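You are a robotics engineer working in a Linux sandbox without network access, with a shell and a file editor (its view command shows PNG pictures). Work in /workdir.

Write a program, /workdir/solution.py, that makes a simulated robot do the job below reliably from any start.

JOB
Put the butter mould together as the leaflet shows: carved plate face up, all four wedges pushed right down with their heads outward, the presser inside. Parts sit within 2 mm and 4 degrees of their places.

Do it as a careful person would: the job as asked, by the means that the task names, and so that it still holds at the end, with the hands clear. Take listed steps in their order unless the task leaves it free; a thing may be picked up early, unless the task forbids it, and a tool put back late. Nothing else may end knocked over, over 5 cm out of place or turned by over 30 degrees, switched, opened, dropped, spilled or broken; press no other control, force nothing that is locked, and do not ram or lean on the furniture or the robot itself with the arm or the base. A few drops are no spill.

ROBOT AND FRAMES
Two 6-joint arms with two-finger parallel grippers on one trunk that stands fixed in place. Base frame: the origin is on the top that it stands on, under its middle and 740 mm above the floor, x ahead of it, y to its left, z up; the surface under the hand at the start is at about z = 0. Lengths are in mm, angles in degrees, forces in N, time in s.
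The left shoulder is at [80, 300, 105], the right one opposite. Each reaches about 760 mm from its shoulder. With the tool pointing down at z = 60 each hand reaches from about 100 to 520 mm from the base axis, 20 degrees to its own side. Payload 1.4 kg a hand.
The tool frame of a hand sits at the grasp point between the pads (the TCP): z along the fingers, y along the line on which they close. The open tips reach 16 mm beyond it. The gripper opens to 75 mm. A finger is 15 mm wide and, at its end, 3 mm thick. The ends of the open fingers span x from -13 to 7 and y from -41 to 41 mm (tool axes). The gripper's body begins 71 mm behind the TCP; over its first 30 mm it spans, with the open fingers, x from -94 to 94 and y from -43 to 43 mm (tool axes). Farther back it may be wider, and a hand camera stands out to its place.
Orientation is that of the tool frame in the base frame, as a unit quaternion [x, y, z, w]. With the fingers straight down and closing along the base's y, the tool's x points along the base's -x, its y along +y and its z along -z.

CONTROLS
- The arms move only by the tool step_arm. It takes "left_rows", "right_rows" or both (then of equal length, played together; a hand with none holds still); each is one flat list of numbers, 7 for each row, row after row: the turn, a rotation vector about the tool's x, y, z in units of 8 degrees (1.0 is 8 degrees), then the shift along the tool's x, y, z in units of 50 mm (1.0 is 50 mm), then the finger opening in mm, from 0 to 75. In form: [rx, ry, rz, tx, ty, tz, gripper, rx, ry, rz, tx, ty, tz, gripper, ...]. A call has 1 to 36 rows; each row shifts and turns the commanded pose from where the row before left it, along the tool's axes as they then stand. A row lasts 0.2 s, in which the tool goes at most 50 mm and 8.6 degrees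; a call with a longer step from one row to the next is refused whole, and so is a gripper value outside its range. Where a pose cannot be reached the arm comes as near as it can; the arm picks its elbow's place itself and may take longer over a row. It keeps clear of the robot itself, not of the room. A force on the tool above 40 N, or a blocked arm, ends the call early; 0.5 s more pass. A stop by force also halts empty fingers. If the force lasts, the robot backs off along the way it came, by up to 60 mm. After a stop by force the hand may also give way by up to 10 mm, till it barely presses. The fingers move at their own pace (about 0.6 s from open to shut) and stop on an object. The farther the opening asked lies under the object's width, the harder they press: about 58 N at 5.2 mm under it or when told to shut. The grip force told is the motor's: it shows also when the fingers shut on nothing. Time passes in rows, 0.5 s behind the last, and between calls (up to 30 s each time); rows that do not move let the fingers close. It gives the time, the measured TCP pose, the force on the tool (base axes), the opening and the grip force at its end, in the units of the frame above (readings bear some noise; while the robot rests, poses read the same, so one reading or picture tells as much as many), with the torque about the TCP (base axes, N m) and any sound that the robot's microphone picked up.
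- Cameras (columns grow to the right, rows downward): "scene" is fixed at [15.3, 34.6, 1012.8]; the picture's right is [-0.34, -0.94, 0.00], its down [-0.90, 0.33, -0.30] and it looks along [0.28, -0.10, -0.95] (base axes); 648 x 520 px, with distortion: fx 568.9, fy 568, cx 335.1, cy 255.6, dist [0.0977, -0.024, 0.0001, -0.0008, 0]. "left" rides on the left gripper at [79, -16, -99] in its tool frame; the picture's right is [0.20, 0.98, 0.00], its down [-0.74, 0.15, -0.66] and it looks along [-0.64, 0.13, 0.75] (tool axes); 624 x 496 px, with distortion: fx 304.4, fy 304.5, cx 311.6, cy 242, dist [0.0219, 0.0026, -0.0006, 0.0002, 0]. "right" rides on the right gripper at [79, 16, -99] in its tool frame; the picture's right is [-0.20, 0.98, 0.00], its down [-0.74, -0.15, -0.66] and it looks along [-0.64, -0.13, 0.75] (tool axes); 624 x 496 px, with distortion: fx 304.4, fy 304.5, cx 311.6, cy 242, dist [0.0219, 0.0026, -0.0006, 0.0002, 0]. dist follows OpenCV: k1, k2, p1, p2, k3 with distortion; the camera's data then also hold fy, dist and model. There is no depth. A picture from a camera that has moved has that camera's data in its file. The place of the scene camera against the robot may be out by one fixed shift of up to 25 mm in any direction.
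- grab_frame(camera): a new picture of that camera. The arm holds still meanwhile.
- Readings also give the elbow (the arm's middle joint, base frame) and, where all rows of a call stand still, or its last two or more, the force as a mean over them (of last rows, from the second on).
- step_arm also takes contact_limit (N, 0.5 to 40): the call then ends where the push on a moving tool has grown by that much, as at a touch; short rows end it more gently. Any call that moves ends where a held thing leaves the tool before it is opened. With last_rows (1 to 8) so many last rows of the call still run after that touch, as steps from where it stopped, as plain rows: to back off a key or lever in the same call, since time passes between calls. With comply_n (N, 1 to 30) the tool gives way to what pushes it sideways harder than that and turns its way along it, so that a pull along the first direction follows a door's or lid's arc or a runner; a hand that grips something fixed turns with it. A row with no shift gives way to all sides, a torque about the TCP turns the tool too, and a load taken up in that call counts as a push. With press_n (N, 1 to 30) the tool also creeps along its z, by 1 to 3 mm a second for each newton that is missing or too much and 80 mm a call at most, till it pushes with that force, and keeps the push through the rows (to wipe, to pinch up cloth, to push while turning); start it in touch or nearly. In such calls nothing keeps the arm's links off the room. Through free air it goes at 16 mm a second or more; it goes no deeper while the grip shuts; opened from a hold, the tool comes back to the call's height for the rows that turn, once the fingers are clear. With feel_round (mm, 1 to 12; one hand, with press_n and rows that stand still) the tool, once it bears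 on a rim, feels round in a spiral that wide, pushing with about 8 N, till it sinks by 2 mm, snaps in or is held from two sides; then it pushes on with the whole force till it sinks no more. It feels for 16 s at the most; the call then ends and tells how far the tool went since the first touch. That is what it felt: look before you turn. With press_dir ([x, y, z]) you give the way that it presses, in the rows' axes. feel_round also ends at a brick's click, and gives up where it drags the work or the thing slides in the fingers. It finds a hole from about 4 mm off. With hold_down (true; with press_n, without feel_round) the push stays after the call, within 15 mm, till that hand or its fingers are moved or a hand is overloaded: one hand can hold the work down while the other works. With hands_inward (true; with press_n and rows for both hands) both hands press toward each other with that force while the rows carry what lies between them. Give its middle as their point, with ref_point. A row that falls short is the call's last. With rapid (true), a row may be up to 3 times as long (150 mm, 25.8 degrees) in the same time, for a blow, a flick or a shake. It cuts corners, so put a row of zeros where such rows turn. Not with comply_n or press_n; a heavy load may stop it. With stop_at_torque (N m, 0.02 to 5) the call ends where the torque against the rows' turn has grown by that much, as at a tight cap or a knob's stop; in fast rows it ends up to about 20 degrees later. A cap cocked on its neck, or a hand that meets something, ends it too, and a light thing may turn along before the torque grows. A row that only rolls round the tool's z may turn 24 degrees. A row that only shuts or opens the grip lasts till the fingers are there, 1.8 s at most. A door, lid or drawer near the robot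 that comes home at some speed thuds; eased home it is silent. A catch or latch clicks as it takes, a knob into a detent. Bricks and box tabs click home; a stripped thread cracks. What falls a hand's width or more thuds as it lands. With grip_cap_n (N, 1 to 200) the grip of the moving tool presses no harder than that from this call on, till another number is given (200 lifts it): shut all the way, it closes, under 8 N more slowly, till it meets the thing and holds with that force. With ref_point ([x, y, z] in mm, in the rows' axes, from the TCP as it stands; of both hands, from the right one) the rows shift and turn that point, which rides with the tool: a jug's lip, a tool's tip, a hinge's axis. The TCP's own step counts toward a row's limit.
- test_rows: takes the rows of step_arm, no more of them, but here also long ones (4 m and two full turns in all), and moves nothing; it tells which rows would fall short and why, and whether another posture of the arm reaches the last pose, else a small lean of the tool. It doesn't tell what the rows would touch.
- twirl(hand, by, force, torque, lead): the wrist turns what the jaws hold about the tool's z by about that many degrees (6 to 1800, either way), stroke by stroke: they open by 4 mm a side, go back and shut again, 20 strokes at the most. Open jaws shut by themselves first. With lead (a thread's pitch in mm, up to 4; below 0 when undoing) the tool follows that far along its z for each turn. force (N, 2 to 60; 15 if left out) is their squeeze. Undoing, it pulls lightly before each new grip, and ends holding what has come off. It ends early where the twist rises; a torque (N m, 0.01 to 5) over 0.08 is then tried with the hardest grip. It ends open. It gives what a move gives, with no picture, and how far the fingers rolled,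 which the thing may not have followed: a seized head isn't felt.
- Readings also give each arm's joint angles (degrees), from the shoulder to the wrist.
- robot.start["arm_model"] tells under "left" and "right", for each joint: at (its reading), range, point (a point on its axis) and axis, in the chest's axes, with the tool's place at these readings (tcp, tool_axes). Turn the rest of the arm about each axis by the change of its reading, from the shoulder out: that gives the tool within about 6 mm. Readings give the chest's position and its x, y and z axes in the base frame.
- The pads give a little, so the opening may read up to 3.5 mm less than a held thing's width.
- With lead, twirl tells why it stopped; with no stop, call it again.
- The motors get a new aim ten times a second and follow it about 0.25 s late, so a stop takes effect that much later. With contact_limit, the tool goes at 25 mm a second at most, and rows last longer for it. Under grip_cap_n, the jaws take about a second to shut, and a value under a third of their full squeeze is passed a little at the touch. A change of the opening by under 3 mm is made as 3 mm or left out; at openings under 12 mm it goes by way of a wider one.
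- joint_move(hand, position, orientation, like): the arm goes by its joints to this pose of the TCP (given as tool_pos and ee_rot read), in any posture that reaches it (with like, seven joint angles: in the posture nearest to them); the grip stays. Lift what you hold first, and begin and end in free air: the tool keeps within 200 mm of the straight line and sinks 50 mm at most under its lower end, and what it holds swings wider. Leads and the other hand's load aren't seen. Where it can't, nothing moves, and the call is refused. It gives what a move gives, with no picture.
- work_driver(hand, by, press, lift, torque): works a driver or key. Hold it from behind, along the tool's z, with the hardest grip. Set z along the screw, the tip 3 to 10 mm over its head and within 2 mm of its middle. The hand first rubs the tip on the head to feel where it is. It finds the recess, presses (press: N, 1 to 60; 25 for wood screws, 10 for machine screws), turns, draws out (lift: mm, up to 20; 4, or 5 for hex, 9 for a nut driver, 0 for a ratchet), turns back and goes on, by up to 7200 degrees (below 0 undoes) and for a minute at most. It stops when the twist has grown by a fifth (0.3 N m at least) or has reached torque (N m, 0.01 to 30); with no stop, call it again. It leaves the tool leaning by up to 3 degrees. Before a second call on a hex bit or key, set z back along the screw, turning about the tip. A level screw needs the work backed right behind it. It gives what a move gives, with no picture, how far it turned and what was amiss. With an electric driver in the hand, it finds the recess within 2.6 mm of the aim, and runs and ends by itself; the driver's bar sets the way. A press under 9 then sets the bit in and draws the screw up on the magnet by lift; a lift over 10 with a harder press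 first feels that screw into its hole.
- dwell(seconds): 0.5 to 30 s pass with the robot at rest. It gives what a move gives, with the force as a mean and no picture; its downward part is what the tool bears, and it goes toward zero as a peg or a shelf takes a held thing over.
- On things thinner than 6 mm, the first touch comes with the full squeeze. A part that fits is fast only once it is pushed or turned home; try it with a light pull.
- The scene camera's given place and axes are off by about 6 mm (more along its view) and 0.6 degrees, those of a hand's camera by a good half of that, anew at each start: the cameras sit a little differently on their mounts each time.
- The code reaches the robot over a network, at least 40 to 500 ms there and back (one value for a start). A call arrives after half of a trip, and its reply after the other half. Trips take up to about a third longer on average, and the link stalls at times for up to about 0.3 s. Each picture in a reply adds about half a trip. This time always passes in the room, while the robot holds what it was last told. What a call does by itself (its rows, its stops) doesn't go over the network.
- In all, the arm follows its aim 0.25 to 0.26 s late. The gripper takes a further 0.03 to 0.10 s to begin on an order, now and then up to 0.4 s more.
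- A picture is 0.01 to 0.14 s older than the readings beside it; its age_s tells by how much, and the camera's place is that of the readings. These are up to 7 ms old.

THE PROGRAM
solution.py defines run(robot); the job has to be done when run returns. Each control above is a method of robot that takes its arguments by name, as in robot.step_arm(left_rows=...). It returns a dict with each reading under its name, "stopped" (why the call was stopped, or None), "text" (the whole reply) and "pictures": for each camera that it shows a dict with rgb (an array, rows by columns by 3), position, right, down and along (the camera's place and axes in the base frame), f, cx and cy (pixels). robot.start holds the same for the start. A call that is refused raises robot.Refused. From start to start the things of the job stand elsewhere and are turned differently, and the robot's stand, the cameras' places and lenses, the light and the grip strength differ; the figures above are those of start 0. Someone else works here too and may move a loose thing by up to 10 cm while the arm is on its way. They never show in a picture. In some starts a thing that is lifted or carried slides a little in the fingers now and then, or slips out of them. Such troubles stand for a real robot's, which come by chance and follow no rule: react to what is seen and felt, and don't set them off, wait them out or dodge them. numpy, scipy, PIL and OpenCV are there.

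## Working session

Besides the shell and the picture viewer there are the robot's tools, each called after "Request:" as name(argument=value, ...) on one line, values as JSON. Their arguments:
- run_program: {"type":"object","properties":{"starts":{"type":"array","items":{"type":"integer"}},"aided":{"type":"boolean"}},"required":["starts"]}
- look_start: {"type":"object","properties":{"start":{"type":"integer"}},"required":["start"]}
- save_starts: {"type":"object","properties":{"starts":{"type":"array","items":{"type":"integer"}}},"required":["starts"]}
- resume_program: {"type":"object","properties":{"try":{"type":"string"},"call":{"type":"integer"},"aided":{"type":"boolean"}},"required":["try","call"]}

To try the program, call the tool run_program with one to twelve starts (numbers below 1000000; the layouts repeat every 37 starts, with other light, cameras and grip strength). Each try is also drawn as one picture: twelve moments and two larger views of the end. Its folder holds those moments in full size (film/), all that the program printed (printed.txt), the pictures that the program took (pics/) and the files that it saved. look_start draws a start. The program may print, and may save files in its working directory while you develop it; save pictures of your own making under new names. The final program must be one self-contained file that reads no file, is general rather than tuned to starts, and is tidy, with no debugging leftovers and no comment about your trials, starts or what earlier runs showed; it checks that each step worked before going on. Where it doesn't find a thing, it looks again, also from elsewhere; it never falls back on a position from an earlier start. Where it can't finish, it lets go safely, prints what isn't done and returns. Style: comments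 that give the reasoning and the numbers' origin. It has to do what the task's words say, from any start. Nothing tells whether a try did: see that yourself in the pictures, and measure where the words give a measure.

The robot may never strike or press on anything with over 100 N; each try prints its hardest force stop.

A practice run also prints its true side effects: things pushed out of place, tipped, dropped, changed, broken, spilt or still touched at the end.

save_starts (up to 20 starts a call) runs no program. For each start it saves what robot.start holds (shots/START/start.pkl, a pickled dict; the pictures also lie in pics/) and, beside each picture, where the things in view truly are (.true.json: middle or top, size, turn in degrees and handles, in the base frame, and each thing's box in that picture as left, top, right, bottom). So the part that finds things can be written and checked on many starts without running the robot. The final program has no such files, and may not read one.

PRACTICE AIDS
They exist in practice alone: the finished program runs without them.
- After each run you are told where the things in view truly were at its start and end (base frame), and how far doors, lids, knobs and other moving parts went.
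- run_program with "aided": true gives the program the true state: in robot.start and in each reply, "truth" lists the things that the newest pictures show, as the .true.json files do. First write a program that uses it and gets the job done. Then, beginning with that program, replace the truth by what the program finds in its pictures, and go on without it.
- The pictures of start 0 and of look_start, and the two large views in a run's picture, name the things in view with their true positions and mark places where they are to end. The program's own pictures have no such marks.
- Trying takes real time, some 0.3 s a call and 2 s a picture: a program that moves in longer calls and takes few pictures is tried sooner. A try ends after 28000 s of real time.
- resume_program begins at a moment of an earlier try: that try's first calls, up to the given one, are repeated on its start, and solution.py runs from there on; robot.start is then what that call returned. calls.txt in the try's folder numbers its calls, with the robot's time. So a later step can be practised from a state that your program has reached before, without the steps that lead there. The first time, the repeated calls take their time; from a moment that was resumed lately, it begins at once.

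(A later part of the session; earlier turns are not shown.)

View /workdir/runs/012_start0/film.png

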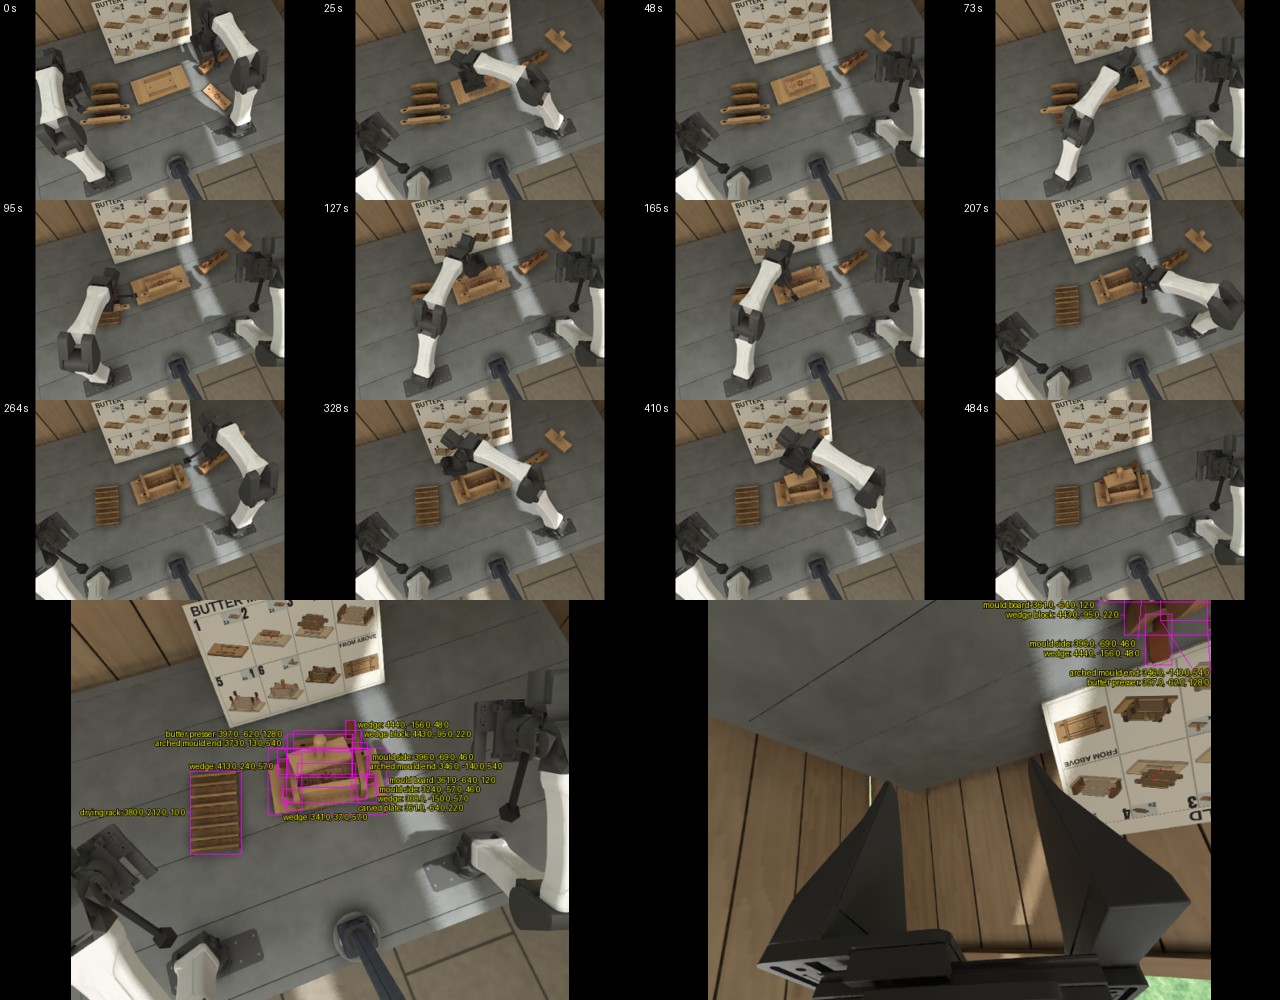

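```bash
cd /workdir; ls; ls dev dev/src src 2>/dev/null; wc -l dev/src/*.py src/*.py 2>/dev/null
```

```text
dev
pics
runs
shots
solution.py
start0
v
dev:
ba.pkl
ba_parts.py
base.py
build.py
crop.py
debug.py
dry.py
explib.py
feas.py
fingerpar.py
layouts.pkl
lk.py
mont.py
params.py
show_ba.py
src
x1.py
x2.py

dev/src:
10_geometry.py
15_shapes.py
20_kinematics.py
30_vision.py
40_world.py
50_hand.py
60_bench.py
70_plan.py
80_job.py
  168 dev/src/10_geometry.py
   93 dev/src/15_shapes.py
   53 dev/src/20_kinematics.py
  215 dev/src/30_vision.py
   79 dev/src/40_world.py
  154 dev/src/50_hand.py
  159 dev/src/60_bench.py
  102 dev/src/70_plan.py
  120 dev/src/80_job.py
 1143 total
```

```bash
cd /workdir/dev/src; cat 10_geometry.py 15_shapes.py 20_kinematics.py
```

```text
import itertools

import cv2
import numpy as np
from scipy.spatial import ConvexHull
from scipy.spatial.transform import Rotation

# ---------------------------------------------------------------------------
# Poses: 4 x 4 matrices; lengths in mm, angles in degrees
# ---------------------------------------------------------------------------


def shift(x=0.0, y=0.0, z=0.0):
    T = np.eye(4)
    T[:3, 3] = x, y, z
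    return T


def turn(axis, angle):
    """A turn about the x, y or z axis (axis 0, 1 or 2)."""
    c, s = np.cos(np.radians(angle)), np.sin(np.radians(angle))
    i, j = (axis + 1) % 3, (axis + 2) % 3
    T = np.eye(4)
    T[i, i], T[i, j], T[j, i], T[j, j] = c, -s, s, c
    return T


def rx(angle):
    return turn(0, angle)


def ry(angle):
    return turn(1, angle)


def rz(angle):
    return turn(2, angle)


def inv(T):
    out = np.eye(4)
    out[:3, :3] = T[:3, :3].T
    out[:3, 3] = -T[:3, :3].T @ T[:3, 3]
    return out


def apply(T, points):
    return np.asarray(points, float) @ T[:3, :3].T + T[:3, 3]


def pose_of(vector):
    """The pose for [shift x, y, z, rotation vector x, y, z]."""
    T = shift(*vector[:3])
    T[:3, :3] = cv2.Rodrigues(np.radians(np.array(vector[3:], float)))[0]
    return T


def vector_of(T):
    return np.r_[T[:3, 3], Rotation.from_matrix(T[:3, :3]).as_rotvec(degrees=True)]


def yaw_of(T):
    return np.degrees(np.arctan2(T[1, 0], T[0, 0]))


def norm(v):
    return float(np.linalg.norm(v))


def unit(v):
    return v / (np.linalg.norm(v, axis=-1, keepdims=True) + 1e-12)


# ---------------------------------------------------------------------------
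# Solids: unions of convex pieces, with sample points along their edges
# ---------------------------------------------------------------------------


def box(x0, x1, y0, y1, z0, z1):
    return np.array(list(itertools.product((x0, x1), (y0, y1), (z0, z1))), float)


def prism(outline_xz, y0, y1):
    return np.array([(x, y, z) for x, z in outline_xz for y in (y0, y1)], float)


def lathe(profile_rz, x=0.0, sides=20):
    angles = np.arange(sides) * 2 * np.pi / sides
    return np.array([(x + r * np.cos(a), r * np.sin(a), z) for r, z in profile_rz for a in angles])


class Solid:
    """A shape that can be drawn into a picture and tested for collisions.

    marks are lines drawn on a face that looks up, such as the rim of a hole.
    """

    def __init__(self, pieces, marks=(), step=3.0, edges=True):
        self.pieces = pieces
        self.corners = np.vstack(pieces)
        self.middle = (self.corners.min(0) + self.corners.max(0)) / 2
        self.radius = np.linalg.norm(self.corners - self.middle, axis=1).max()
        hulls = [ConvexHull(piece) for piece in pieces]
        self.planes = [np.unique(hull.equations.round(5), axis=0) for hull in hulls]
        if edges:
            self._sample_edges(hulls, marks, step)

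    def depth(self, points):
        """Distance from the surface (a lower bound near corners); negative inside."""
        return np.min([(points @ p[:, :3].T + p[:, 3]).max(-1) for p in self.planes], axis=0)

    def first_hit(self, eye, rays, grow=0.0):
        """The least t > 0 at which eye + t * ray enters the solid, else infinity."""
        first = np.full(len(rays), np.inf)
        along = rays @ (self.middle - eye)
        reach = (self.middle - eye) @ (self.middle - eye) - (self.radius + 2 * grow + 1) ** 2
        near = np.flatnonzero(along * np.abs(along) >= reach * (rays * rays).sum(1)) if reach > 0 \
            else np.arange(len(rays))
        if len(near):
            for planes in self.planes:
                rate = planes[:, :3] @ rays[near].T
                rate[np.abs(rate) < 1e-9] = 1e-9
                t = (grow - planes[:, :3] @ eye - planes[:, 3])[:, None] / rate
                enter = np.where(rate < 0, t, 0).max(0)
                leave = np.where(rate > 0, t, np.inf).min(0)
                first[near] = np.minimum(first[near], np.where(enter < leave, enter, np.inf))
        return first

    def _sample_edges(self, hulls, marks, step):
        ends, share, offset = [], [], 0
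        for piece, hull in zip(self.pieces, hulls):
            for i, neighbours in enumerate(hull.neighbors):
                for k, j in enumerate(neighbours):
                    if j > i and hull.equations[i, :3] @ hull.equations[j, :3] < 0.9999:
                        a, b = np.delete(hull.simplices[i], k)
                        count = max(1, round(norm(piece[a] - piece[b]) / step))
                        ends += [(offset + a, offset + b)] * count
                        share += list((np.arange(count) + 0.5) / count)
            offset += len(piece)
        ends, share = np.array(ends), np.array(share)[:, None]
        a, b = self.corners[ends[:, 0]], self.corners[ends[:, 1]]
        points, tangents = a + (b - a) * share, unit(b - a)
        # A small ring round each point shows the faces that meet there in the
        # whole solid; where pieces merely join, half of the ring is inside.
        u = unit(np.cross(tangents, [0.3, 0.5, 0.81]))
        v = np.cross(tangents, u)

        def spoke(angle):
            return np.cos(angle)[..., None] * u + np.sin(angle)[..., None] * v

        count = 120
        inside = np.array([self.depth(points + 0.1 * spoke(np.array(k * 2 * np.pi / count))) < 1e-3
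                           for k in range(count)])
        begins, stops = inside & ~np.roll(inside, 1, 0), ~inside & np.roll(inside, 1, 0)
        bend = 180 - inside.sum(0) * 360 / count
        keep = (begins.sum(0) == 1) & (np.abs(bend) > 5)
        _, first = np.unique(points.round(1), axis=0, return_index=True)
        keep &= np.isin(np.arange(len(points)), first)
        face_a = spoke((begins.argmax(0) - 0.5) * 2 * np.pi / count - np.pi / 2)
        face_b = spoke((stops.argmax(0) - 0.5) * 2 * np.pi / count + np.pi / 2)
        self.source = ends[keep], share[keep]
        columns = [points[keep], tangents[keep], face_a[keep], face_b[keep], bend[keep]]
        for line in marks:
            line = np.array(line, float)
            up = np.tile([0.0, 0.0, 1.0], (len(line) - 1, 1))
            more = [(line[1:] + line[:-1]) / 2, unit(line[1:] - line[:-1]), up, up, np.full(len(up), -90.0)]
            columns = [np.concatenate(pair) for pair in zip(columns, more)]
        self.points, self.tangents, self.face_a, self.face_b, self.bend = columns

# ---------------------------------------------------------------------------
# The shapes, as measured in close pictures. A part's x runs along it and its
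# origin is the middle of its underside; a wedge's origin is the tip of its
# straight back, and its head stands out toward +x.
# ---------------------------------------------------------------------------

BOTH = (-1, 1)
BOARD_TOP, GROOVE_FLOOR, PLATE_TOP = 16.0, 11.0, 27.0
SIDE_Y = 36.5        # the middle of the grooves and of the mortises
SHOULDER_X = 70.0    # where a side's tenons begin
TENON_TOP = 47.2
RACK_FLOOR, RACK_SLOTS = 8.0, (-78, -26, 26, 78)
WEDGE_TIPS_IN_BLOCK = [(x, 0, 6) for x in (-64, -26, 12, 50)]


def circle(x, radius, z):
    return [(x + radius * np.cos(a), radius * np.sin(a), z) for a in np.linspace(0, 2 * np.pi, 13)]


def board_shape():
    pieces = [box(-135, 135, -62, 62, 0, GROOVE_FLOOR), box(-70.7, 70.7, -28.4, 28.4, GROOVE_FLOOR, BOARD_TOP)]
    for s in BOTH:
        pieces += [box(s * 70.7, s * 135, -62, 62, GROOVE_FLOOR, BOARD_TOP),
                   box(-70.7, 70.7, s * 44.6, s * 62, GROOVE_FLOOR, BOARD_TOP),
                   lathe([(3, BOARD_TOP), (3, 20.5), (1.3, 24)], s * 52, 12)]
    return Solid(pieces)


def side_shape():
    pieces = [box(-SHOULDER_X, SHOULDER_X, -7.5, 7.5, 0, 70)]
    low, top = TENON_TOP - 24, TENON_TOP
    for s in BOTH:
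        chamfer = box(s * 110, s * 110, -5, 5, low + 2.5, top - 2.5)[4:]
        pieces += [box(s * SHOULDER_X, s * 83.6, -7.5, 7.5, low, top),
                   box(s * 83.6, s * 97, 3.75, 7.5, low, top), box(s * 83.6, s * 97, -7.5, -3.75, low, top),
                   np.vstack([box(s * 97, s * 106.7, -7.5, 7.5, low, top), chamfer])]
    return Solid(pieces)


def end_shape():
    low, top = 17.0, 42.5
    arch = [(s * x, z) for x, z in ((60, top), (60, 59.7), (45, 70.1), (22, 75.2)) for s in BOTH] + [(0, 76)]
    return Solid([box(-60, 60, -7, 7, 0, low), box(-28.4, 28.4, -7, 7, low, top), prism(arch, -7, 7)]
                 + [box(s * 44.6, s * 60, -7, 7, low, top) for s in BOTH])


def wedge_shape():
    return Solid([prism([(0, 0), (7.3, 0), (11.8, 37.8), (0, 37.8)], -3.5, 3.5),
                  prism([(0, 37.8), (19, 37.8), (19, 67.7), (15, 74), (0, 74)], -3.5, 3.5)], step=1.5)


def presser_shape():
    return Solid([box(-69, 69, -28, 28, 0, 12.4), lathe([(13, 12.4), (10, 18.6)]), lathe([(10, 18.6), (10, 48)]),
                  lathe([(10, 48), (14.1, 57), (14.1, 78), (8, 84)])])


def rack_shape():
    return Solid([box(-95, 95, -55, 55, 0, RACK_FLOOR)]
                 + [box(x + s * 8.7, x + s * 15, -55, 55, RACK_FLOOR, 20) for x in RACK_SLOTS for s in BOTH])


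SHAPES = {
    "board": board_shape(),
    "plate": Solid([box(-69, 69, -28, 28, 0, 11)], marks=[circle(s * 52, 4, 11) for s in BOTH]),
    "side": side_shape(),
    "end": end_shape(),
    "wedge": wedge_shape(),
    "presser": presser_shape(),
    "block": Solid([box(-80, 80, -22, 22, 0, 30)]),
    "rack": rack_shape(),
}


def finger_shape(sign):
    """A finger in the tool's frame, with its pad at y = 0. Levels: z, near edge, far edge, pad, back."""
    levels = [(14, 6.7, -4, -0.3, 2.5), (1.2, 6.9, -17.4, 0.1, 4.6), (-13.2, 7.2, -28.6, 0.5, 7),
              (-43.3, 7.3, -52.1, 1.4, 19.4), (-54, 7.4, -60.5, 1.7, 23.8)]
    rings = [box(far, near, sign * pad, sign * back, z, z)[::2] for z, near, far, pad, back in levels]
    return Solid([np.vstack(pair) for pair in zip(rings, rings[1:])], step=1.5)


def grid(x0, x1, y0, y1, z0, z1, step=12):
    """Points on the faces of a box."""
    axes = [np.linspace(a, b, int(np.ceil(abs(b - a) / step)) + 1) for a, b in ((x0, x1), (y0, y1), (z0, z1))]
    points = np.array(list(itertools.product(*axes)))
    return points[((points == (x0, y0, z0)) | (points == (x1, y1, z1))).any(1)]


FINGERS = {sign: finger_shape(sign) for sign in BOTH}
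# What of the gripper's body may stand between its camera and the work.
BODY = Solid([box(-94, 12, -66, 66, -100, -54)], edges=False)
TIP = 16.0  # how far the fingertips reach beyond the TCP

# ---------------------------------------------------------------------------
# The arms' kinematics (lengths as robot.start["arm_model"] gives them)
# ---------------------------------------------------------------------------

DOWN = np.diag([-1.0, 1.0, -1.0, 1.0])  # the tool with its fingers straight down
UPPER_ARM, FOREARM, WRIST = 264.0, (245.0, 0.0, 60.0), 74.0
WRIST_TO_TCP = (-44.0, 0.0, -166.25)
# Base turn, shoulder, elbow, wrist pitch, wrist swing, roll.
LOWEST = np.array([-148.0, -88.0, 2.0, -88.0, -88.0, -118.0])
HIGHEST = np.array([148.0, 118.0, 175.0, 88.0, 88.0, 118.0])
SIGN = {"left": 1, "right": -1}


def foot_of(side):
    return np.array([60.0, 300.0 * SIGN[side], 105.0])


def links(side, q):
    """The frames of shoulder, elbow, wrist pitch, wrist and tool."""
    shoulder = shift(*foot_of(side)) @ rz(q[0]) @ shift(20) @ ry(q[1])
    elbow = shoulder @ shift(0, 0, UPPER_ARM) @ ry(q[2] - 90)
    pitch = elbow @ shift(*FOREARM) @ ry(q[3] - 90)
    wrist = pitch @ shift(0, 0, -WRIST) @ rx(q[4]) @ rz(q[5])
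    return shoulder, elbow, pitch, wrist, wrist @ shift(*WRIST_TO_TCP) @ DOWN


def forward(side, q):
    return links(side, q)[-1]


def inverse(side, tools, offsets=0.0):
    """Joint readings for one or many tool poses, and how far (degrees) they stay from any limit.

    offsets are what the true angles have beyond their readings.
    """
    axes = tools[..., :3, :3] @ DOWN[:3, :3]
    x, y, z = np.moveaxis(tools[..., :3, 3] - axes @ WRIST_TO_TCP - foot_of(side), -1, 0)
    base = np.arctan2(y, x)
    c, s = np.cos(base)[..., None], np.sin(base)[..., None]
    ahead, across = c * axes[..., 0, :] + s * axes[..., 1, :], c * axes[..., 1, :] - s * axes[..., 0, :]
    pitch = np.arctan2(ahead[..., 2], axes[..., 2, 2])
    swing, roll = np.arcsin(np.clip(-across[..., 2], -1, 1)), np.arctan2(across[..., 0], across[..., 1])
    out, up = np.hypot(x, y) - 20 + WRIST * np.sin(pitch), z + WRIST * np.cos(pitch)
    span, forearm = np.hypot(out, up), np.hypot(FOREARM[0], FOREARM[2])
    bend = np.arccos(np.clip((span ** 2 - UPPER_ARM ** 2 - forearm ** 2) / (2 * UPPER_ARM * forearm), -1, 1))
    shoulder = np.arctan2(out, up) - np.arctan2(forearm * np.sin(bend), UPPER_ARM + forearm * np.cos(bend))
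    elbow = bend + np.arctan2(FOREARM[2], FOREARM[0])
    q = np.degrees(np.stack([base, shoulder, elbow, pitch + np.pi - shoulder - elbow, swing, roll], -1))
    q = q - offsets
    # Toward the stretched arm, 3 mm of reach count as a degree.
    room = np.minimum(np.minimum(q - LOWEST, HIGHEST - q).min(-1), (UPPER_ARM + forearm - 2 - span) / 3)
    return q, room
```

```bash
cd /workdir/dev/src; cat 30_vision.py 40_world.py
```

```text
# ---------------------------------------------------------------------------
# Seeing: the edges of known shapes are fitted to the edges in a picture
# ---------------------------------------------------------------------------


class View:
    """One picture with its lens, and the pose that the robot gives for it."""

    def __init__(self, picture):
        self.rgb = np.asarray(picture["rgb"]).astype(np.float32)
        self.height, self.width = self.rgb.shape[:2]
        self.focal = np.array([picture["f"], picture.get("fy", picture["f"])], float)
        self.centre = np.array([picture["cx"], picture["cy"]], float)
        self.dist = np.array(picture.get("dist", np.zeros(5)), float)
        self.given = shift(*picture["position"])
        axes = np.array([picture["right"], picture["down"], picture["along"]], float).T
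        self.given[:3, :3] = Rotation.from_matrix(axes).as_matrix()
        # Red against blue tells wood (about 0.35) from the grey top and the
        # black fingers (about 0), in sun and in shade alike.
        soft = cv2.GaussianBlur(self.rgb, (0, 0), 0.8)
        self.warmth = (soft[..., 0] - soft[..., 2]) / (soft[..., 0] + soft[..., 2] + 12)
        self.layers = np.dstack([self.rgb, self.warmth])

    def project(self, points):
        x, y = (points[..., :2] / np.maximum(points[..., 2:], 1.0)).T
        r2 = np.minimum(x * x + y * y, 4.0)
        k1, k2, p1, p2, k3 = self.dist
        radial = 1 + r2 * (k1 + r2 * (k2 + r2 * k3))
        u = x * radial + 2 * p1 * x * y + p2 * (r2 + 2 * x * x)
        v = y * radial + 2 * p2 * x * y + p1 * (r2 + 2 * y * y)
        return np.array([u, v]).T * self.focal + self.centre

    def rays(self, pixels):
        plain = ((np.asarray(pixels, float) - self.centre) / self.focal).reshape(-1, 1, 2)
        return np.c_[cv2.undistortPoints(plain, np.eye(3), self.dist)[:, 0], np.ones(len(plain))]

    def shows(self, pixels, border=3):
        return np.all((pixels >= border) & (pixels <= [self.width - 1 - border, self.height - 1 - border]), -1)


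def sample(image, pixels):
    pixels = pixels.astype(np.float32)
    return cv2.remap(image, pixels[..., 0], pixels[..., 1], cv2.INTER_LINEAR, borderMode=cv2.BORDER_REPLICATE)


class Item:
    """A solid as it takes part in a fit: wooden or not, fitted or only hiding others."""

    def __init__(self, solid, fitted=True, wooden=True, grow=0.0):
        self.solid, self.fitted, self.wooden, self.grow = solid, fitted, wooden, grow


class Edges:
    """The points of the items' edges that a camera sees, for poses in the camera's frame."""

    def __init__(self, view, items, poses, spacing):
        owner, index, points, tangents, outward = [], [], [], [], []
        for k, (item, T) in enumerate(zip(items, poses)):
            if not item.fitted:
                continue
            solid = item.solid
            sight = unit(inv(T)[:3, 3] - solid.points)
            a, b = (solid.face_a * sight).sum(1), (solid.face_b * sight).sum(1)
            rim = (a * b < 0) & (solid.bend > 0)
            # Gentle bends show as an outline only, and so does all of a black finger.
            crease = (np.minimum(a, b) > 0) & (np.abs(solid.bend) > 35) & item.wooden
            P = apply(T, solid.points)
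            chosen = np.flatnonzero((rim | crease) & (P[:, 2] > 30) & view.shows(view.project(P)))
            owner.append(np.full(len(chosen), k))
            index.append(chosen)
            points.append(P[chosen])
            tangents.append(solid.tangents[chosen] @ T[:3, :3].T)
            outward.append(((solid.face_a + solid.face_b) * rim[:, None])[chosen] @ T[:3, :3].T)
        self.owner, self.index = np.concatenate(owner), np.concatenate(index)
        self.points, tangents, outward = np.vstack(points), np.vstack(tangents), np.vstack(outward)
        self.pixels = view.project(self.points)
        run = view.project(self.points + tangents) - self.pixels
        self.normals = unit(run)[:, ::-1] * [1, -1]
        side = ((view.project(self.points + 0.1 * outward) - self.pixels) * self.normals).sum(1)
        self.normals[side < 0] *= -1
        self.rim = np.abs(outward).sum(1) > 0
        self.foreshortened = np.linalg.norm(run, axis=1) * self.points[:, 2] / view.focal[0] < 0.2
        self.bare = np.zeros(len(self.owner), bool)
        if not len(self.owner):
            return
        # One point for each cell of the picture, so that far things count no more than they show.
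        cell = np.c_[self.pixels // spacing, self.owner, np.abs(self.normals[:, 0]) > 0.7]
        self._keep(np.isin(np.arange(len(cell)), np.unique(cell, axis=0, return_index=True)[1]) & ~self.foreshortened)
        if not len(self.owner):
            return
        seen, covered = np.ones(len(self.owner), bool), np.zeros(len(self.owner), bool)
        beside = view.rays(self.pixels + 2.5 * self.normals)
        for k, (item, T) in enumerate(zip(items, poses)):
            eye = inv(T)[:3, 3]
            hit = item.solid.first_hit(eye, self.points @ T[:3, :3], -0.05 if item.fitted else item.grow)
            seen &= hit > 1 - 0.5 / self.points[:, 2]
            if item.wooden:
                covered |= np.isfinite(item.solid.first_hit(eye, beside @ T[:3, :3]))
        # Where wood stands against the bare top, the picture must get less warm outward.
        self.bare = self.rim & ~covered & np.array([item.wooden for item in items])[self.owner]
        self._keep(seen)

    def _keep(self, mask):
        for name, column in vars(self).items():
            setattr(self, name, column[mask])

    def strength(self, view, reach):
        """How much of an edge there is (0 to 1), and its gradient, at half pixels along each normal."""
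        offsets = np.arange(-reach - 1.5, reach + 1.6, 0.5)
        tangents = self.normals[:, ::-1] * [1, -1]
        line = self.pixels[:, None] + offsets[:, None] * self.normals[:, None]
        profile = sum(sample(view.layers, line + t * tangents[:, None]) for t in (-2, -1, 0, 1, 2)) / 5
        inner, outer = profile[:, :-6] + profile[:, 1:-5] + profile[:, 2:-4], \
            profile[:, 6:] + profile[:, 5:-1] + profile[:, 4:-2]
        step = (inner - outer) / 3
        near = profile[:, 1:-5] + 2 * profile[:, 2:-4] - 2 * profile[:, 4:-2] - profile[:, 5:-1]
        gradient = np.linalg.norm(near[..., :3], axis=-1)
        contrast = np.linalg.norm(step[..., :3], axis=-1) / (np.linalg.norm(inner + outer, axis=-1) / 6 + 25)
        any_edge = contrast ** 2 / (contrast ** 2 + 0.06 ** 2)
        wood_edge = np.clip(step[..., 3] / 0.1, 0, 1)
        return np.where(self.bare[:, None], wood_edge, 0.6 * any_edge), gradient


def edge_peaks(strength, gradient, reach):
    """The offsets of the gradient's peaks, to a fraction of a pixel, with their strengths."""
    left, middle, right = gradient[:, :-2], gradient[:, 1:-1], gradient[:, 2:]
    peak = (middle > left) & (middle >= right)
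    fraction = np.clip((left - right) / np.minimum(2 * (left - 2 * middle + right), -1e-6), -0.5, 0.5)
    offsets = -reach + 0.5 * (np.arange(1, gradient.shape[1] - 1) + fraction)
    weights = np.where(peak, strength[:, 1:-1], 0)
    best = np.argsort(-weights, axis=1)[:, :max(3, int(reach * 0.6))]
    return np.take_along_axis(offsets, best, 1), np.take_along_axis(weights, best, 1)


class Fit:
    """Fits items to a picture.

    poses_of(x) gives each item's pose in the camera's frame. The unknowns x
    are scaled so that they are expected at 0 give or take 1.
    """

    # Neighbouring points err alike, so about six of them count as one measurement.
    SHARE = 1 / 6
    BEVEL = 0.25  # mm by which a rounded edge may seem to lie off its line

    def __init__(self, view, items, poses_of, size, start=None):
        self.view, self.items, self.poses_of = view, items, poses_of
        self.x = np.zeros(size) if start is None else np.array(start, float)
        self.information = np.eye(size)
        self.count, self.support, self.score = np.zeros(len(items)), np.zeros(len(items)), 0.0

    def _linearise(self, spacing):
        poses = np.array(self.poses_of(self.x))
        edges = Edges(self.view, self.items, poses, spacing)
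        back = np.array([inv(T) for T in poses])
        columns = []
        for delta in np.eye(len(self.x)) * 0.01:
            moves = (np.array(self.poses_of(self.x + delta)) @ back)[edges.owner]
            moved = np.einsum("nij,nj->ni", moves[:, :3, :3], edges.points) + moves[:, :3, 3]
            columns.append(((self.view.project(moved) - edges.pixels) * edges.normals).sum(1) / 0.01)
        return edges, np.array(columns).T

    def _descend(self, edges, slopes, offsets, weights, step, widths):
        """Pulls each point toward its nearest strong peaks, with a narrowing tolerance."""
        for pixels in widths:
            width = np.hypot(pixels, self.BEVEL * self.view.focal[0] / edges.points[:, 2])
            miss = offsets - (slopes @ step)[:, None]
            pull = weights * np.exp(-0.5 * (miss / width[:, None]) ** 2)
            total = pull.sum(1)
            trust = self.SHARE * total / (total + 0.25) / width ** 2
            wanted = (pull * miss).sum(1) / (total + 1e-9)
            information = slopes.T @ (trust[:, None] * slopes) + np.eye(len(step))
            step = step + np.linalg.solve(information, slopes.T @ (trust * wanted) - self.x - step)
        score = self.SHARE * np.log1p(pull.max(1) / 0.15).sum() - 0.5 * norm(self.x + step) ** 2
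        return step, score, information, pull.max(1)

    def search(self, spread=1.0, tries=2500):
        """Tries many poses round the present one and takes the best."""
        edges, slopes = self._linearise(7)
        if len(slopes) < 8:
            return self
        reach = int(np.clip(2.2 * spread * np.percentile(np.linalg.norm(slopes, axis=1), 85), 5, 60))
        width = max(1.2, reach / 10)
        strength, gradient = edges.strength(self.view, reach)
        offsets, weights = edge_peaks(strength, gradient, reach)
        grid = np.arange(-reach - 1, reach + 2)
        table = np.log1p((weights[..., None] * np.exp(-0.5 * ((offsets[..., None] - grid) / width) ** 2)).max(1) / 0.15)
        table[:, [0, -1]] = 0
        random = np.random.default_rng(0)
        steps = spread * random.standard_normal((tries, len(self.x))) * random.uniform(0.3, 1.2, (tries, 1))
        steps[0] = 0
        cells = np.clip(np.rint(steps @ slopes.T).astype(int) + reach + 1, 0, len(grid) - 1)
        scores = table[np.arange(len(slopes)), cells].sum(1)
        widths = np.geomspace(1.5 * width, 1.0, 10)
        found = [self._descend(edges, slopes, offsets, weights, steps[k], widths)
                 for k in [0, *np.argsort(-scores)[:14]]]
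        self.x = self.x + max(found, key=lambda result: result[1])[0]
        return self

    def polish(self, rounds=(2.0, 1.0)):
        """Settles on the nearest edges; support is the share of each item's points that found one."""
        for width in rounds:
            edges, slopes = self._linearise(3)
            if len(slopes) < 8:
                return self
            reach = int(2.5 * width + 1.5)
            offsets, weights = edge_peaks(*edges.strength(self.view, reach), reach)
            step, self.score, self.information, match = self._descend(
                edges, slopes, offsets, weights, np.zeros(len(self.x)), np.geomspace(width, width * 0.45, 8))
            self.x = self.x + step
        self.edges, self.match = edges, match
        self.count = np.bincount(edges.owner, minlength=len(self.items))
        self.support = np.bincount(edges.owner, match > 0.15, len(self.items)) / np.maximum(self.count, 1)
        return self

# ---------------------------------------------------------------------------
# What is known: the arms' errors and the things' places, in one Kalman filter
# ---------------------------------------------------------------------------


class Unknown:
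    """Six numbers that pictures correct. This one is a pose, corrected in its own frame."""

    def moved(self, value, delta):
        return value @ pose_of(delta)


class Offsets(Unknown):
    def moved(self, value, delta):
        return value + delta


class Thing(Unknown):
    """A thing with its pose in its parent's frame: the table (None), another thing or a hand."""

    def __init__(self, kind, values):
        self.kind, self.solid, self.values = kind, SHAPES[kind], values
        self.parent, self.seat = None, None

    @property
    def known(self):
        return self in self.values and (not isinstance(self.parent, Thing) or self.parent.known)

    @property
    def held(self):
        return isinstance(self.parent, Hand)

    def moved(self, value, delta):
        # A held thing shifts and turns about the pads.
        return pose_of(delta) @ value if self.held else value @ pose_of(delta)

    def pose(self, values=None):
        values = values or self.values
        return values[self] if self.parent is None else self.parent.pose(values) @ values[self]


class Belief:
    """The values of all unknowns, and their joint covariance."""

    def __init__(self):
        self.values, self.slots, self.covariance = {}, {}, np.zeros((0, 0))

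    def declare(self, key, value, spread):
        """Starts afresh with this value, give or take spread."""
        if key not in self.slots:
            self.slots[key] = len(self.covariance) + np.arange(6)
            self.covariance = np.pad(self.covariance, (0, 6))
        self.values[key] = value
        self.fade(key, 0.0, spread)

    def fade(self, key, keep, spread):
        """Keeps that share of the unknown's error and adds new doubt to it."""
        slot = self.slots[key]
        self.covariance[slot] *= keep
        self.covariance[:, slot] *= keep
        self.covariance[slot, slot] += np.square(spread)

    def loosen(self, key, spread):
        self.fade(key, 1.0, spread)

    def whiten(self, keys):
        """A matrix that turns independent unit errors in these keys into errors of all unknowns."""
        slots = np.concatenate([self.slots[key] for key in keys])
        variances, axes = np.linalg.eigh(self.covariance[np.ix_(slots, slots)])
        counts = variances > 1e-4
        return self.covariance[:, slots] @ (axes[:, counts] / np.sqrt(variances[counts]))

    def tried(self, keys, delta):
        return {**self.values, **{key: key.moved(self.values[key], delta[self.slots[key]]) for key in keys}}

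    def absorb(self, gain, x, information):
        self.values.update(self.tried(list(self.values), gain @ x))
        self.covariance -= gain @ (np.eye(len(x)) - np.linalg.inv(information)) @ gain.T
```

```bash
cd /workdir/dev/src; cat 50_hand.py 60_bench.py
```

```text
# ---------------------------------------------------------------------------
# One arm. Poses outside this class are true poses; the robot's readings
# differ from them by joint offsets, which the pictures reveal.
# ---------------------------------------------------------------------------

# The readings are "mostly 2 to 6 degrees" off, most of it in the wrist.
OFFSET_SPREAD = np.array([1.0, 1.5, 2.0, 2.5, 2.5, 4.0])
# What the offsets leave unexplained: backlash and bending (mm, degrees).
SLACK_SPREAD = np.array([1.5, 1.5, 1.5, 0.4, 0.4, 0.4])
# A hand camera sits off its given place by a good half of 6 mm and 0.6 degrees.
MOUNT_SPREAD = np.array([2.0, 2.0, 4.0, 0.35, 0.35, 0.35])
# mm in a row of 0.2 s; the robot allows 50 mm and 8.6 degrees.
FAST, SLOW, CREEP = 42.0, 10.0, 2.5
MOST_TURN = 7.5
# Degrees for each joint, a little more than its friction holds back; the signs
# make the joints' effects on the tool nearly cancel.
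SHAKE = np.array([0.7, 1.1, -1.1, 1.0, -1.0, -0.8])
DYING_AWAY = (0.72, -0.58, 0.47, -0.38, 0.28, -0.16, 0.0)


class Interrupted(Exception):
    """The robot ended a move early."""


class Hand:
    def __init__(self, robot, side, belief):
        self.robot, self.side, self.belief, self.values = robot, side, belief, belief.values
        self.note(robot.start)
        self.aim, self.opening, self.load = self.q.copy(), 75.0, None
        self.droop = np.zeros(6)   # how far the aim must lie beyond the joints, through weight
        self.q_seen = self.q.copy()
        self.given_mount = inv(forward(side, self.q)) @ View(robot.start["pictures"][side]).given
        self.offsets, self.slack, self.mount = Offsets(), Unknown(), Unknown()
        belief.declare(self.offsets, np.zeros(6), OFFSET_SPREAD)
        belief.declare(self.slack, np.eye(4), SLACK_SPREAD)
        belief.declare(self.mount, self.given_mount, MOUNT_SPREAD)
        # The offsets are such that the fingertips are only "some millimetres" off.
        gain = belief.whiten([self.offsets])
        slopes = np.array([forward(side, self.q + 0.01 * column)[:3, 3] - forward(side, self.q)[:3, 3]
                           for column in gain[belief.slots[self.offsets]].T]).T / 0.01
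        belief.absorb(gain, np.zeros(6), np.eye(6) + slopes.T @ slopes / 6.0 ** 2)

    def note(self, reply):
        read = shift(*reply[self.side + "_tool_pos"])
        read[:3, :3] = Rotation.from_quat(reply[self.side + "_ee_rot"]).as_matrix()
        self.q, self.gap = inverse(self.side, read)[0], reply[self.side + "_finger_gap"]

    def pose(self, values=None, q=None):
        values = values or self.values
        return forward(self.side, (self.q if q is None else q) + values[self.offsets]) @ values[self.slack]

    def camera(self, values=None):
        return self.pose(values) @ (values or self.values)[self.mount]

    def joints(self, tools):
        return inverse(self.side, tools @ inv(self.values[self.slack]), self.values[self.offsets])

    def points(self, opening):
        """Points on the fingers, the body, the wrist motor and the camera, in the tool's frame."""
        y = -17 * SIGN[self.side]
        parts = [grid(-94, 12, -45, 45, -101, -62), grid(-76, -12, -32, 32, -200, -101, 25),
                 grid(70, 106, y - 17, y + 17, -123, -84), grid(0, 70, y / 2, y / 2, -125, -125)]
        for sign in BOTH:
            finger = np.vstack([FINGERS[sign].points[::3], box(-4, 7, 0, 3 * sign, TIP, TIP)])
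            parts += [finger + (0, sign * opening / 2, 0)]
        return np.vstack(parts)

    def picture(self):
        """A new picture; its place also tells how far the joints have crept since the last reading."""
        view = View(self.robot.grab_frame(camera=self.side)["pictures"][self.side])
        self.q = inverse(self.side, view.given @ inv(self.given_mount))[0]
        keep = 0.8 * np.exp(-np.abs(self.q - self.q_seen).max() / 40)
        self.values[self.slack] = pose_of(keep * vector_of(self.values[self.slack]))
        self.belief.fade(self.slack, keep, SLACK_SPREAD * np.sqrt(1 - keep ** 2))
        self.q_seen = self.q.copy()
        return view

    def play(self, aims, **options):
        """Gives the joints these aims, one for each row."""
        for first in range(0, len(aims), 36):
            rows = []
            for aim in aims[first:first + 36]:
                step = vector_of(inv(forward(self.side, self.aim)) @ forward(self.side, aim))
                rows += [*step[3:] / 8, *step[:3] / 50, self.opening]
                self.aim = aim
            reply = self.robot.step_arm(**{self.side + "_rows": [float(x) for x in rows]}, **options)
            self.note(reply)
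            short = [key for key in reply if "out of reach" in key]
            if reply["stopped"] or short:
                self.aim = self.q.copy()
                raise Interrupted(reply["stopped"] or short[0])

    def follow(self, path, speed=FAST, shaking=False, settle=False):
        """Moves the joints along a closely sampled path, easing in and out.

        Friction leaves the tool up to 3 mm off its aim. A light shaking on the
        way, or one that dies away at the end (settle), brings that to 0.4 mm.
        """
        path = np.vstack([self.aim, np.array(path) + self.droop])
        tools = [forward(self.side, q) for q in path]
        steps = np.array([vector_of(inv(a) @ b) for a, b in zip(tools, tools[1:])])
        lengths = np.maximum(np.linalg.norm(steps[:, :3], axis=1) / speed,
                             np.linalg.norm(steps[:, 3:], axis=1) / min(MOST_TURN, speed / 2))
        along = np.r_[0, np.cumsum(lengths + 1e-6)]
        for count in itertools.count(1):
            pace = np.minimum(np.minimum(np.arange(count) + 1, count - np.arange(count)) * SLOW / speed, 1)
            if pace.sum() >= along[-1]:
                break
        marks = np.cumsum(pace) / pace.sum() * along[-1]
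        aims = np.array([np.interp(marks, along, column) for column in path.T]).T
        if shaking:
            aims[:-1] += 0.45 * np.outer((-1) ** np.arange(count - 1), SHAKE)
        if settle:
            aims = np.vstack([aims, aims[-1] + np.outer(DYING_AWAY, SHAKE)])
        self.play(np.clip(aims, LOWEST + 0.3, HIGHEST - 0.3))
        if settle:
            self.droop = np.clip(self.aim - self.q, -2, 2)

    def line(self, *goals):
        """The joints' path for straight moves of the tool through these poses."""
        path, here = [], self.pose(q=self.aim - self.droop)
        for goal in goals:
            step = vector_of(inv(here) @ goal)
            count = int(max(norm(step[:3]) / 8, norm(step[3:]) / 3)) + 1
            path += [here @ pose_of(step * k / count) for k in range(1, count + 1)]
            here = goal
        q, room = self.joints(np.array(path))
        if room.min() < -1:
            raise Interrupted("out of reach")
        return q

    def move(self, *goals, speed=SLOW, **how):
        self.follow(self.line(*goals), speed, **how)

    def grip(self, opening):
        self.opening = opening
        self.play([self.aim])

    def relax(self):
        """Takes the aim back to where the tool stands, so that it no longer pushes."""
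        self.follow([self.q], SLOW)

    def lifted(self, tool, height):
        """The joints for the tool raised by so much, leaning outward as little as the arm's reach allows."""
        q, room = self.joints(tool)
        about = shift(*tool[:3, 3]) @ rz(q[0])
        leaning = shift(z=height) @ about @ LEANS @ inv(about) @ tool
        joints, rooms = self.joints(leaning)
        good = np.flatnonzero(rooms > min(3.0, room - 0.5))
        return joints[good[0]] if len(good) else None


LEANS = np.array([ry(-angle) for angle in np.arange(0, 75, 0.5)])

# ---------------------------------------------------------------------------
# The bench: two hands, the things, looking at them and getting past them
# ---------------------------------------------------------------------------

STOCK = {"board": 1, "plate": 1, "side": 2, "end": 2, "wedge": 4, "presser": 1, "block": 1, "rack": 1}
PARKED = np.array([15.0, -30.0, 95.0, 85.0, 0.0, 0.0])  # folded over the arm's own foot (left arm)
ABOVE_ALL = 112.0  # the assembled mould's wedges stand 93 mm high
SEEN = 0.5         # the share of a thing's edges that must be found where they are expected


def flat(mm, degrees):
    """The doubt about a thing that lies on something level."""
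    return np.array([mm, mm, 0, 0, 0, degrees])


class Bench:
    def __init__(self, robot):
        self.robot, self.belief = robot, Belief()
        self.hands = [Hand(robot, side, self.belief) for side in SIGN]
        self.things = [Thing(kind, self.belief.values) for kind, count in STOCK.items() for _ in range(count)]
        self.board, self.block, self.rack = (self.all(kind)[0] for kind in ("board", "block", "rack"))
        for hand in self.hands:
            self.calibrate_mount(hand, View(robot.start["pictures"][hand.side]))

    def all(self, kind):
        return [thing for thing in self.things if thing.kind == kind]

    def put(self, thing, parent, pose, spread):
        thing.parent = parent
        self.belief.declare(thing, pose, spread)

    def other(self, hand):
        return self.hands[hand is self.hands[0]]

    # -- looking ------------------------------------------------------------

    def fit(self, view, hand, fitted, hiding=(), fingers=False):
        """Sets up the fit of some things, or of the fingers, to a picture of this hand's camera."""
        things = [*fitted, *hiding]
        keys = [hand.mount] if fingers else [hand.offsets, hand.slack, hand.mount, *fitted]
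        keys += {thing.parent: 0 for thing in fitted if isinstance(thing.parent, Thing) and thing.parent not in keys}
        gain = self.belief.whiten(keys)
        items = [Item(thing.solid, thing in fitted) for thing in things]
        items += [Item(FINGERS[sign], fingers, False, 1.2) for sign in BOTH] + [Item(BODY, False, False)]

        def poses_of(x):
            values = self.belief.tried(keys, gain @ x)
            eye, tool = inv(hand.camera(values)), inv(values[hand.mount])
            return ([eye @ thing.pose(values) for thing in things]
                    + [tool @ shift(y=sign * hand.gap / 2) for sign in BOTH] + [tool])

        fit = Fit(view, items, poses_of, gain.shape[1])
        fit.gain = gain
        return fit

    def accept(self, fit):
        self.belief.absorb(fit.gain, fit.x, fit.information)

    def calibrate_mount(self, hand, view):
        """The open fingers' outlines show how the camera sits on the hand."""
        fit = self.fit(view, hand, [], fingers=True).search().polish()
        if fit.support[:2].min() > SEEN:
            self.accept(fit)

    def in_view(self, view, hand):
        eye = inv(hand.camera())
        found = []
        for thing in self.things:
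            if thing.known:
                corners = apply(eye @ thing.pose(), thing.solid.corners)
                if np.any((corners[:, 2] > 30) & view.shows(view.project(corners), -30)):
                    found.append(thing)
        return found

    def look(self, hand, doubtful=()):
        """Takes a picture and corrects what is known. Returns the things that were seen where expected.

        The held thing and the doubtful ones are sought one by one, once the
        others have shown where the camera is.
        """
        view = hand.picture()
        things = self.in_view(view, hand)
        for thing in things:
            if thing.parent is None:
                self.belief.loosen(thing, flat(0.2, 0.05))
            elif thing.held:
                self.belief.loosen(thing, np.full(6, 0.15))
        singles = [thing for thing in things if thing.held or thing in doubtful]
        seen = self.match(view, hand, [thing for thing in things if thing not in singles], things)
        for thing in singles:
            seen += self.match(view, hand, [thing], things)
        return seen

    def match(self, view, hand, fitted, things):
        """Fits things to the picture, leaving out those that turn out not to be there."""
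        while fitted:
            fit = self.fit(view, hand, fitted, [thing for thing in things if thing not in fitted]).search().polish()
            there = [thing for thing, support in zip(fitted, fit.support) if support > SEEN]
            if all(thing in there or count < 10 for thing, count in zip(fitted, fit.count)):
                self.accept(fit)
                return [thing for thing, count in zip(fitted, fit.count) if thing in there and count >= 20]
            fitted = there
        return []

    # -- keeping clear ------------------------------------------------------

    def clearance(self, points, ignore=(), far=40.0):
        """The least distance of points from the things that are not held, up to far."""
        least = far
        for thing in self.things:
            if thing.known and not thing.held and thing not in ignore:
                local = apply(inv(thing.pose()), points)
                low, high = thing.solid.corners.min(0) - least, thing.solid.corners.max(0) + least
                near = local[np.all((local > low) & (local < high), axis=-1)]
                if len(near):
                    least = min(least, thing.solid.depth(near).min())
        return least

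    def moving_points(self, hand):
        points = hand.points(max(hand.gap, hand.opening))
        if hand.load:
            points = np.vstack([points, apply(self.belief.values[hand.load], hand.load.solid.points[::3])])
        return points

    def rise(self, hand, tool, points, lowest):
        """The joints' path straight up from a pose, till all of the points are above lowest."""
        path = []
        for height in np.arange(0, 400, 8.0):
            q = hand.lifted(tool, height)
            if q is None:
                break
            path.append(q)
            if apply(hand.pose(q=q), points)[:, 2].min() > lowest:
                break
        return path

    def cross(self, hand, q):
        """Lifts the hand over everything and takes it to these joint angles."""
        up = self.rise(hand, hand.pose(), self.moving_points(hand), ABOVE_ALL)
        start = up[-1] if up else hand.q
        count = int(np.abs(q - start).max() / 3) + 2
        hand.follow([*up, *np.linspace(start, q, count)])

    def park(self, hand):
        q = PARKED * [SIGN[hand.side], 1, 1, 1, 1, 1]
        if np.abs(hand.q - q).max() > 5:
            self.cross(hand, q)

    def go_above(self, hand, tool):
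        """Takes the hand to a safe height over a pose, with the other one out of its way."""
        self.park(self.other(hand))
        self.cross(hand, self.rise(hand, tool, self.moving_points(hand), ABOVE_ALL)[-1])

    def sink(self, hand, tool, height, settle=False):
        """Comes down from above till the hand is that high over a pose."""
        above = hand.pose()[2, 3] - tool[2, 3]
        path = [hand.lifted(tool, h) for h in np.linspace(above, height, int(abs(above - height) / 8) + 2)]
        hand.follow([q for q in path if q is not None], 2 * SLOW, settle=settle)
```

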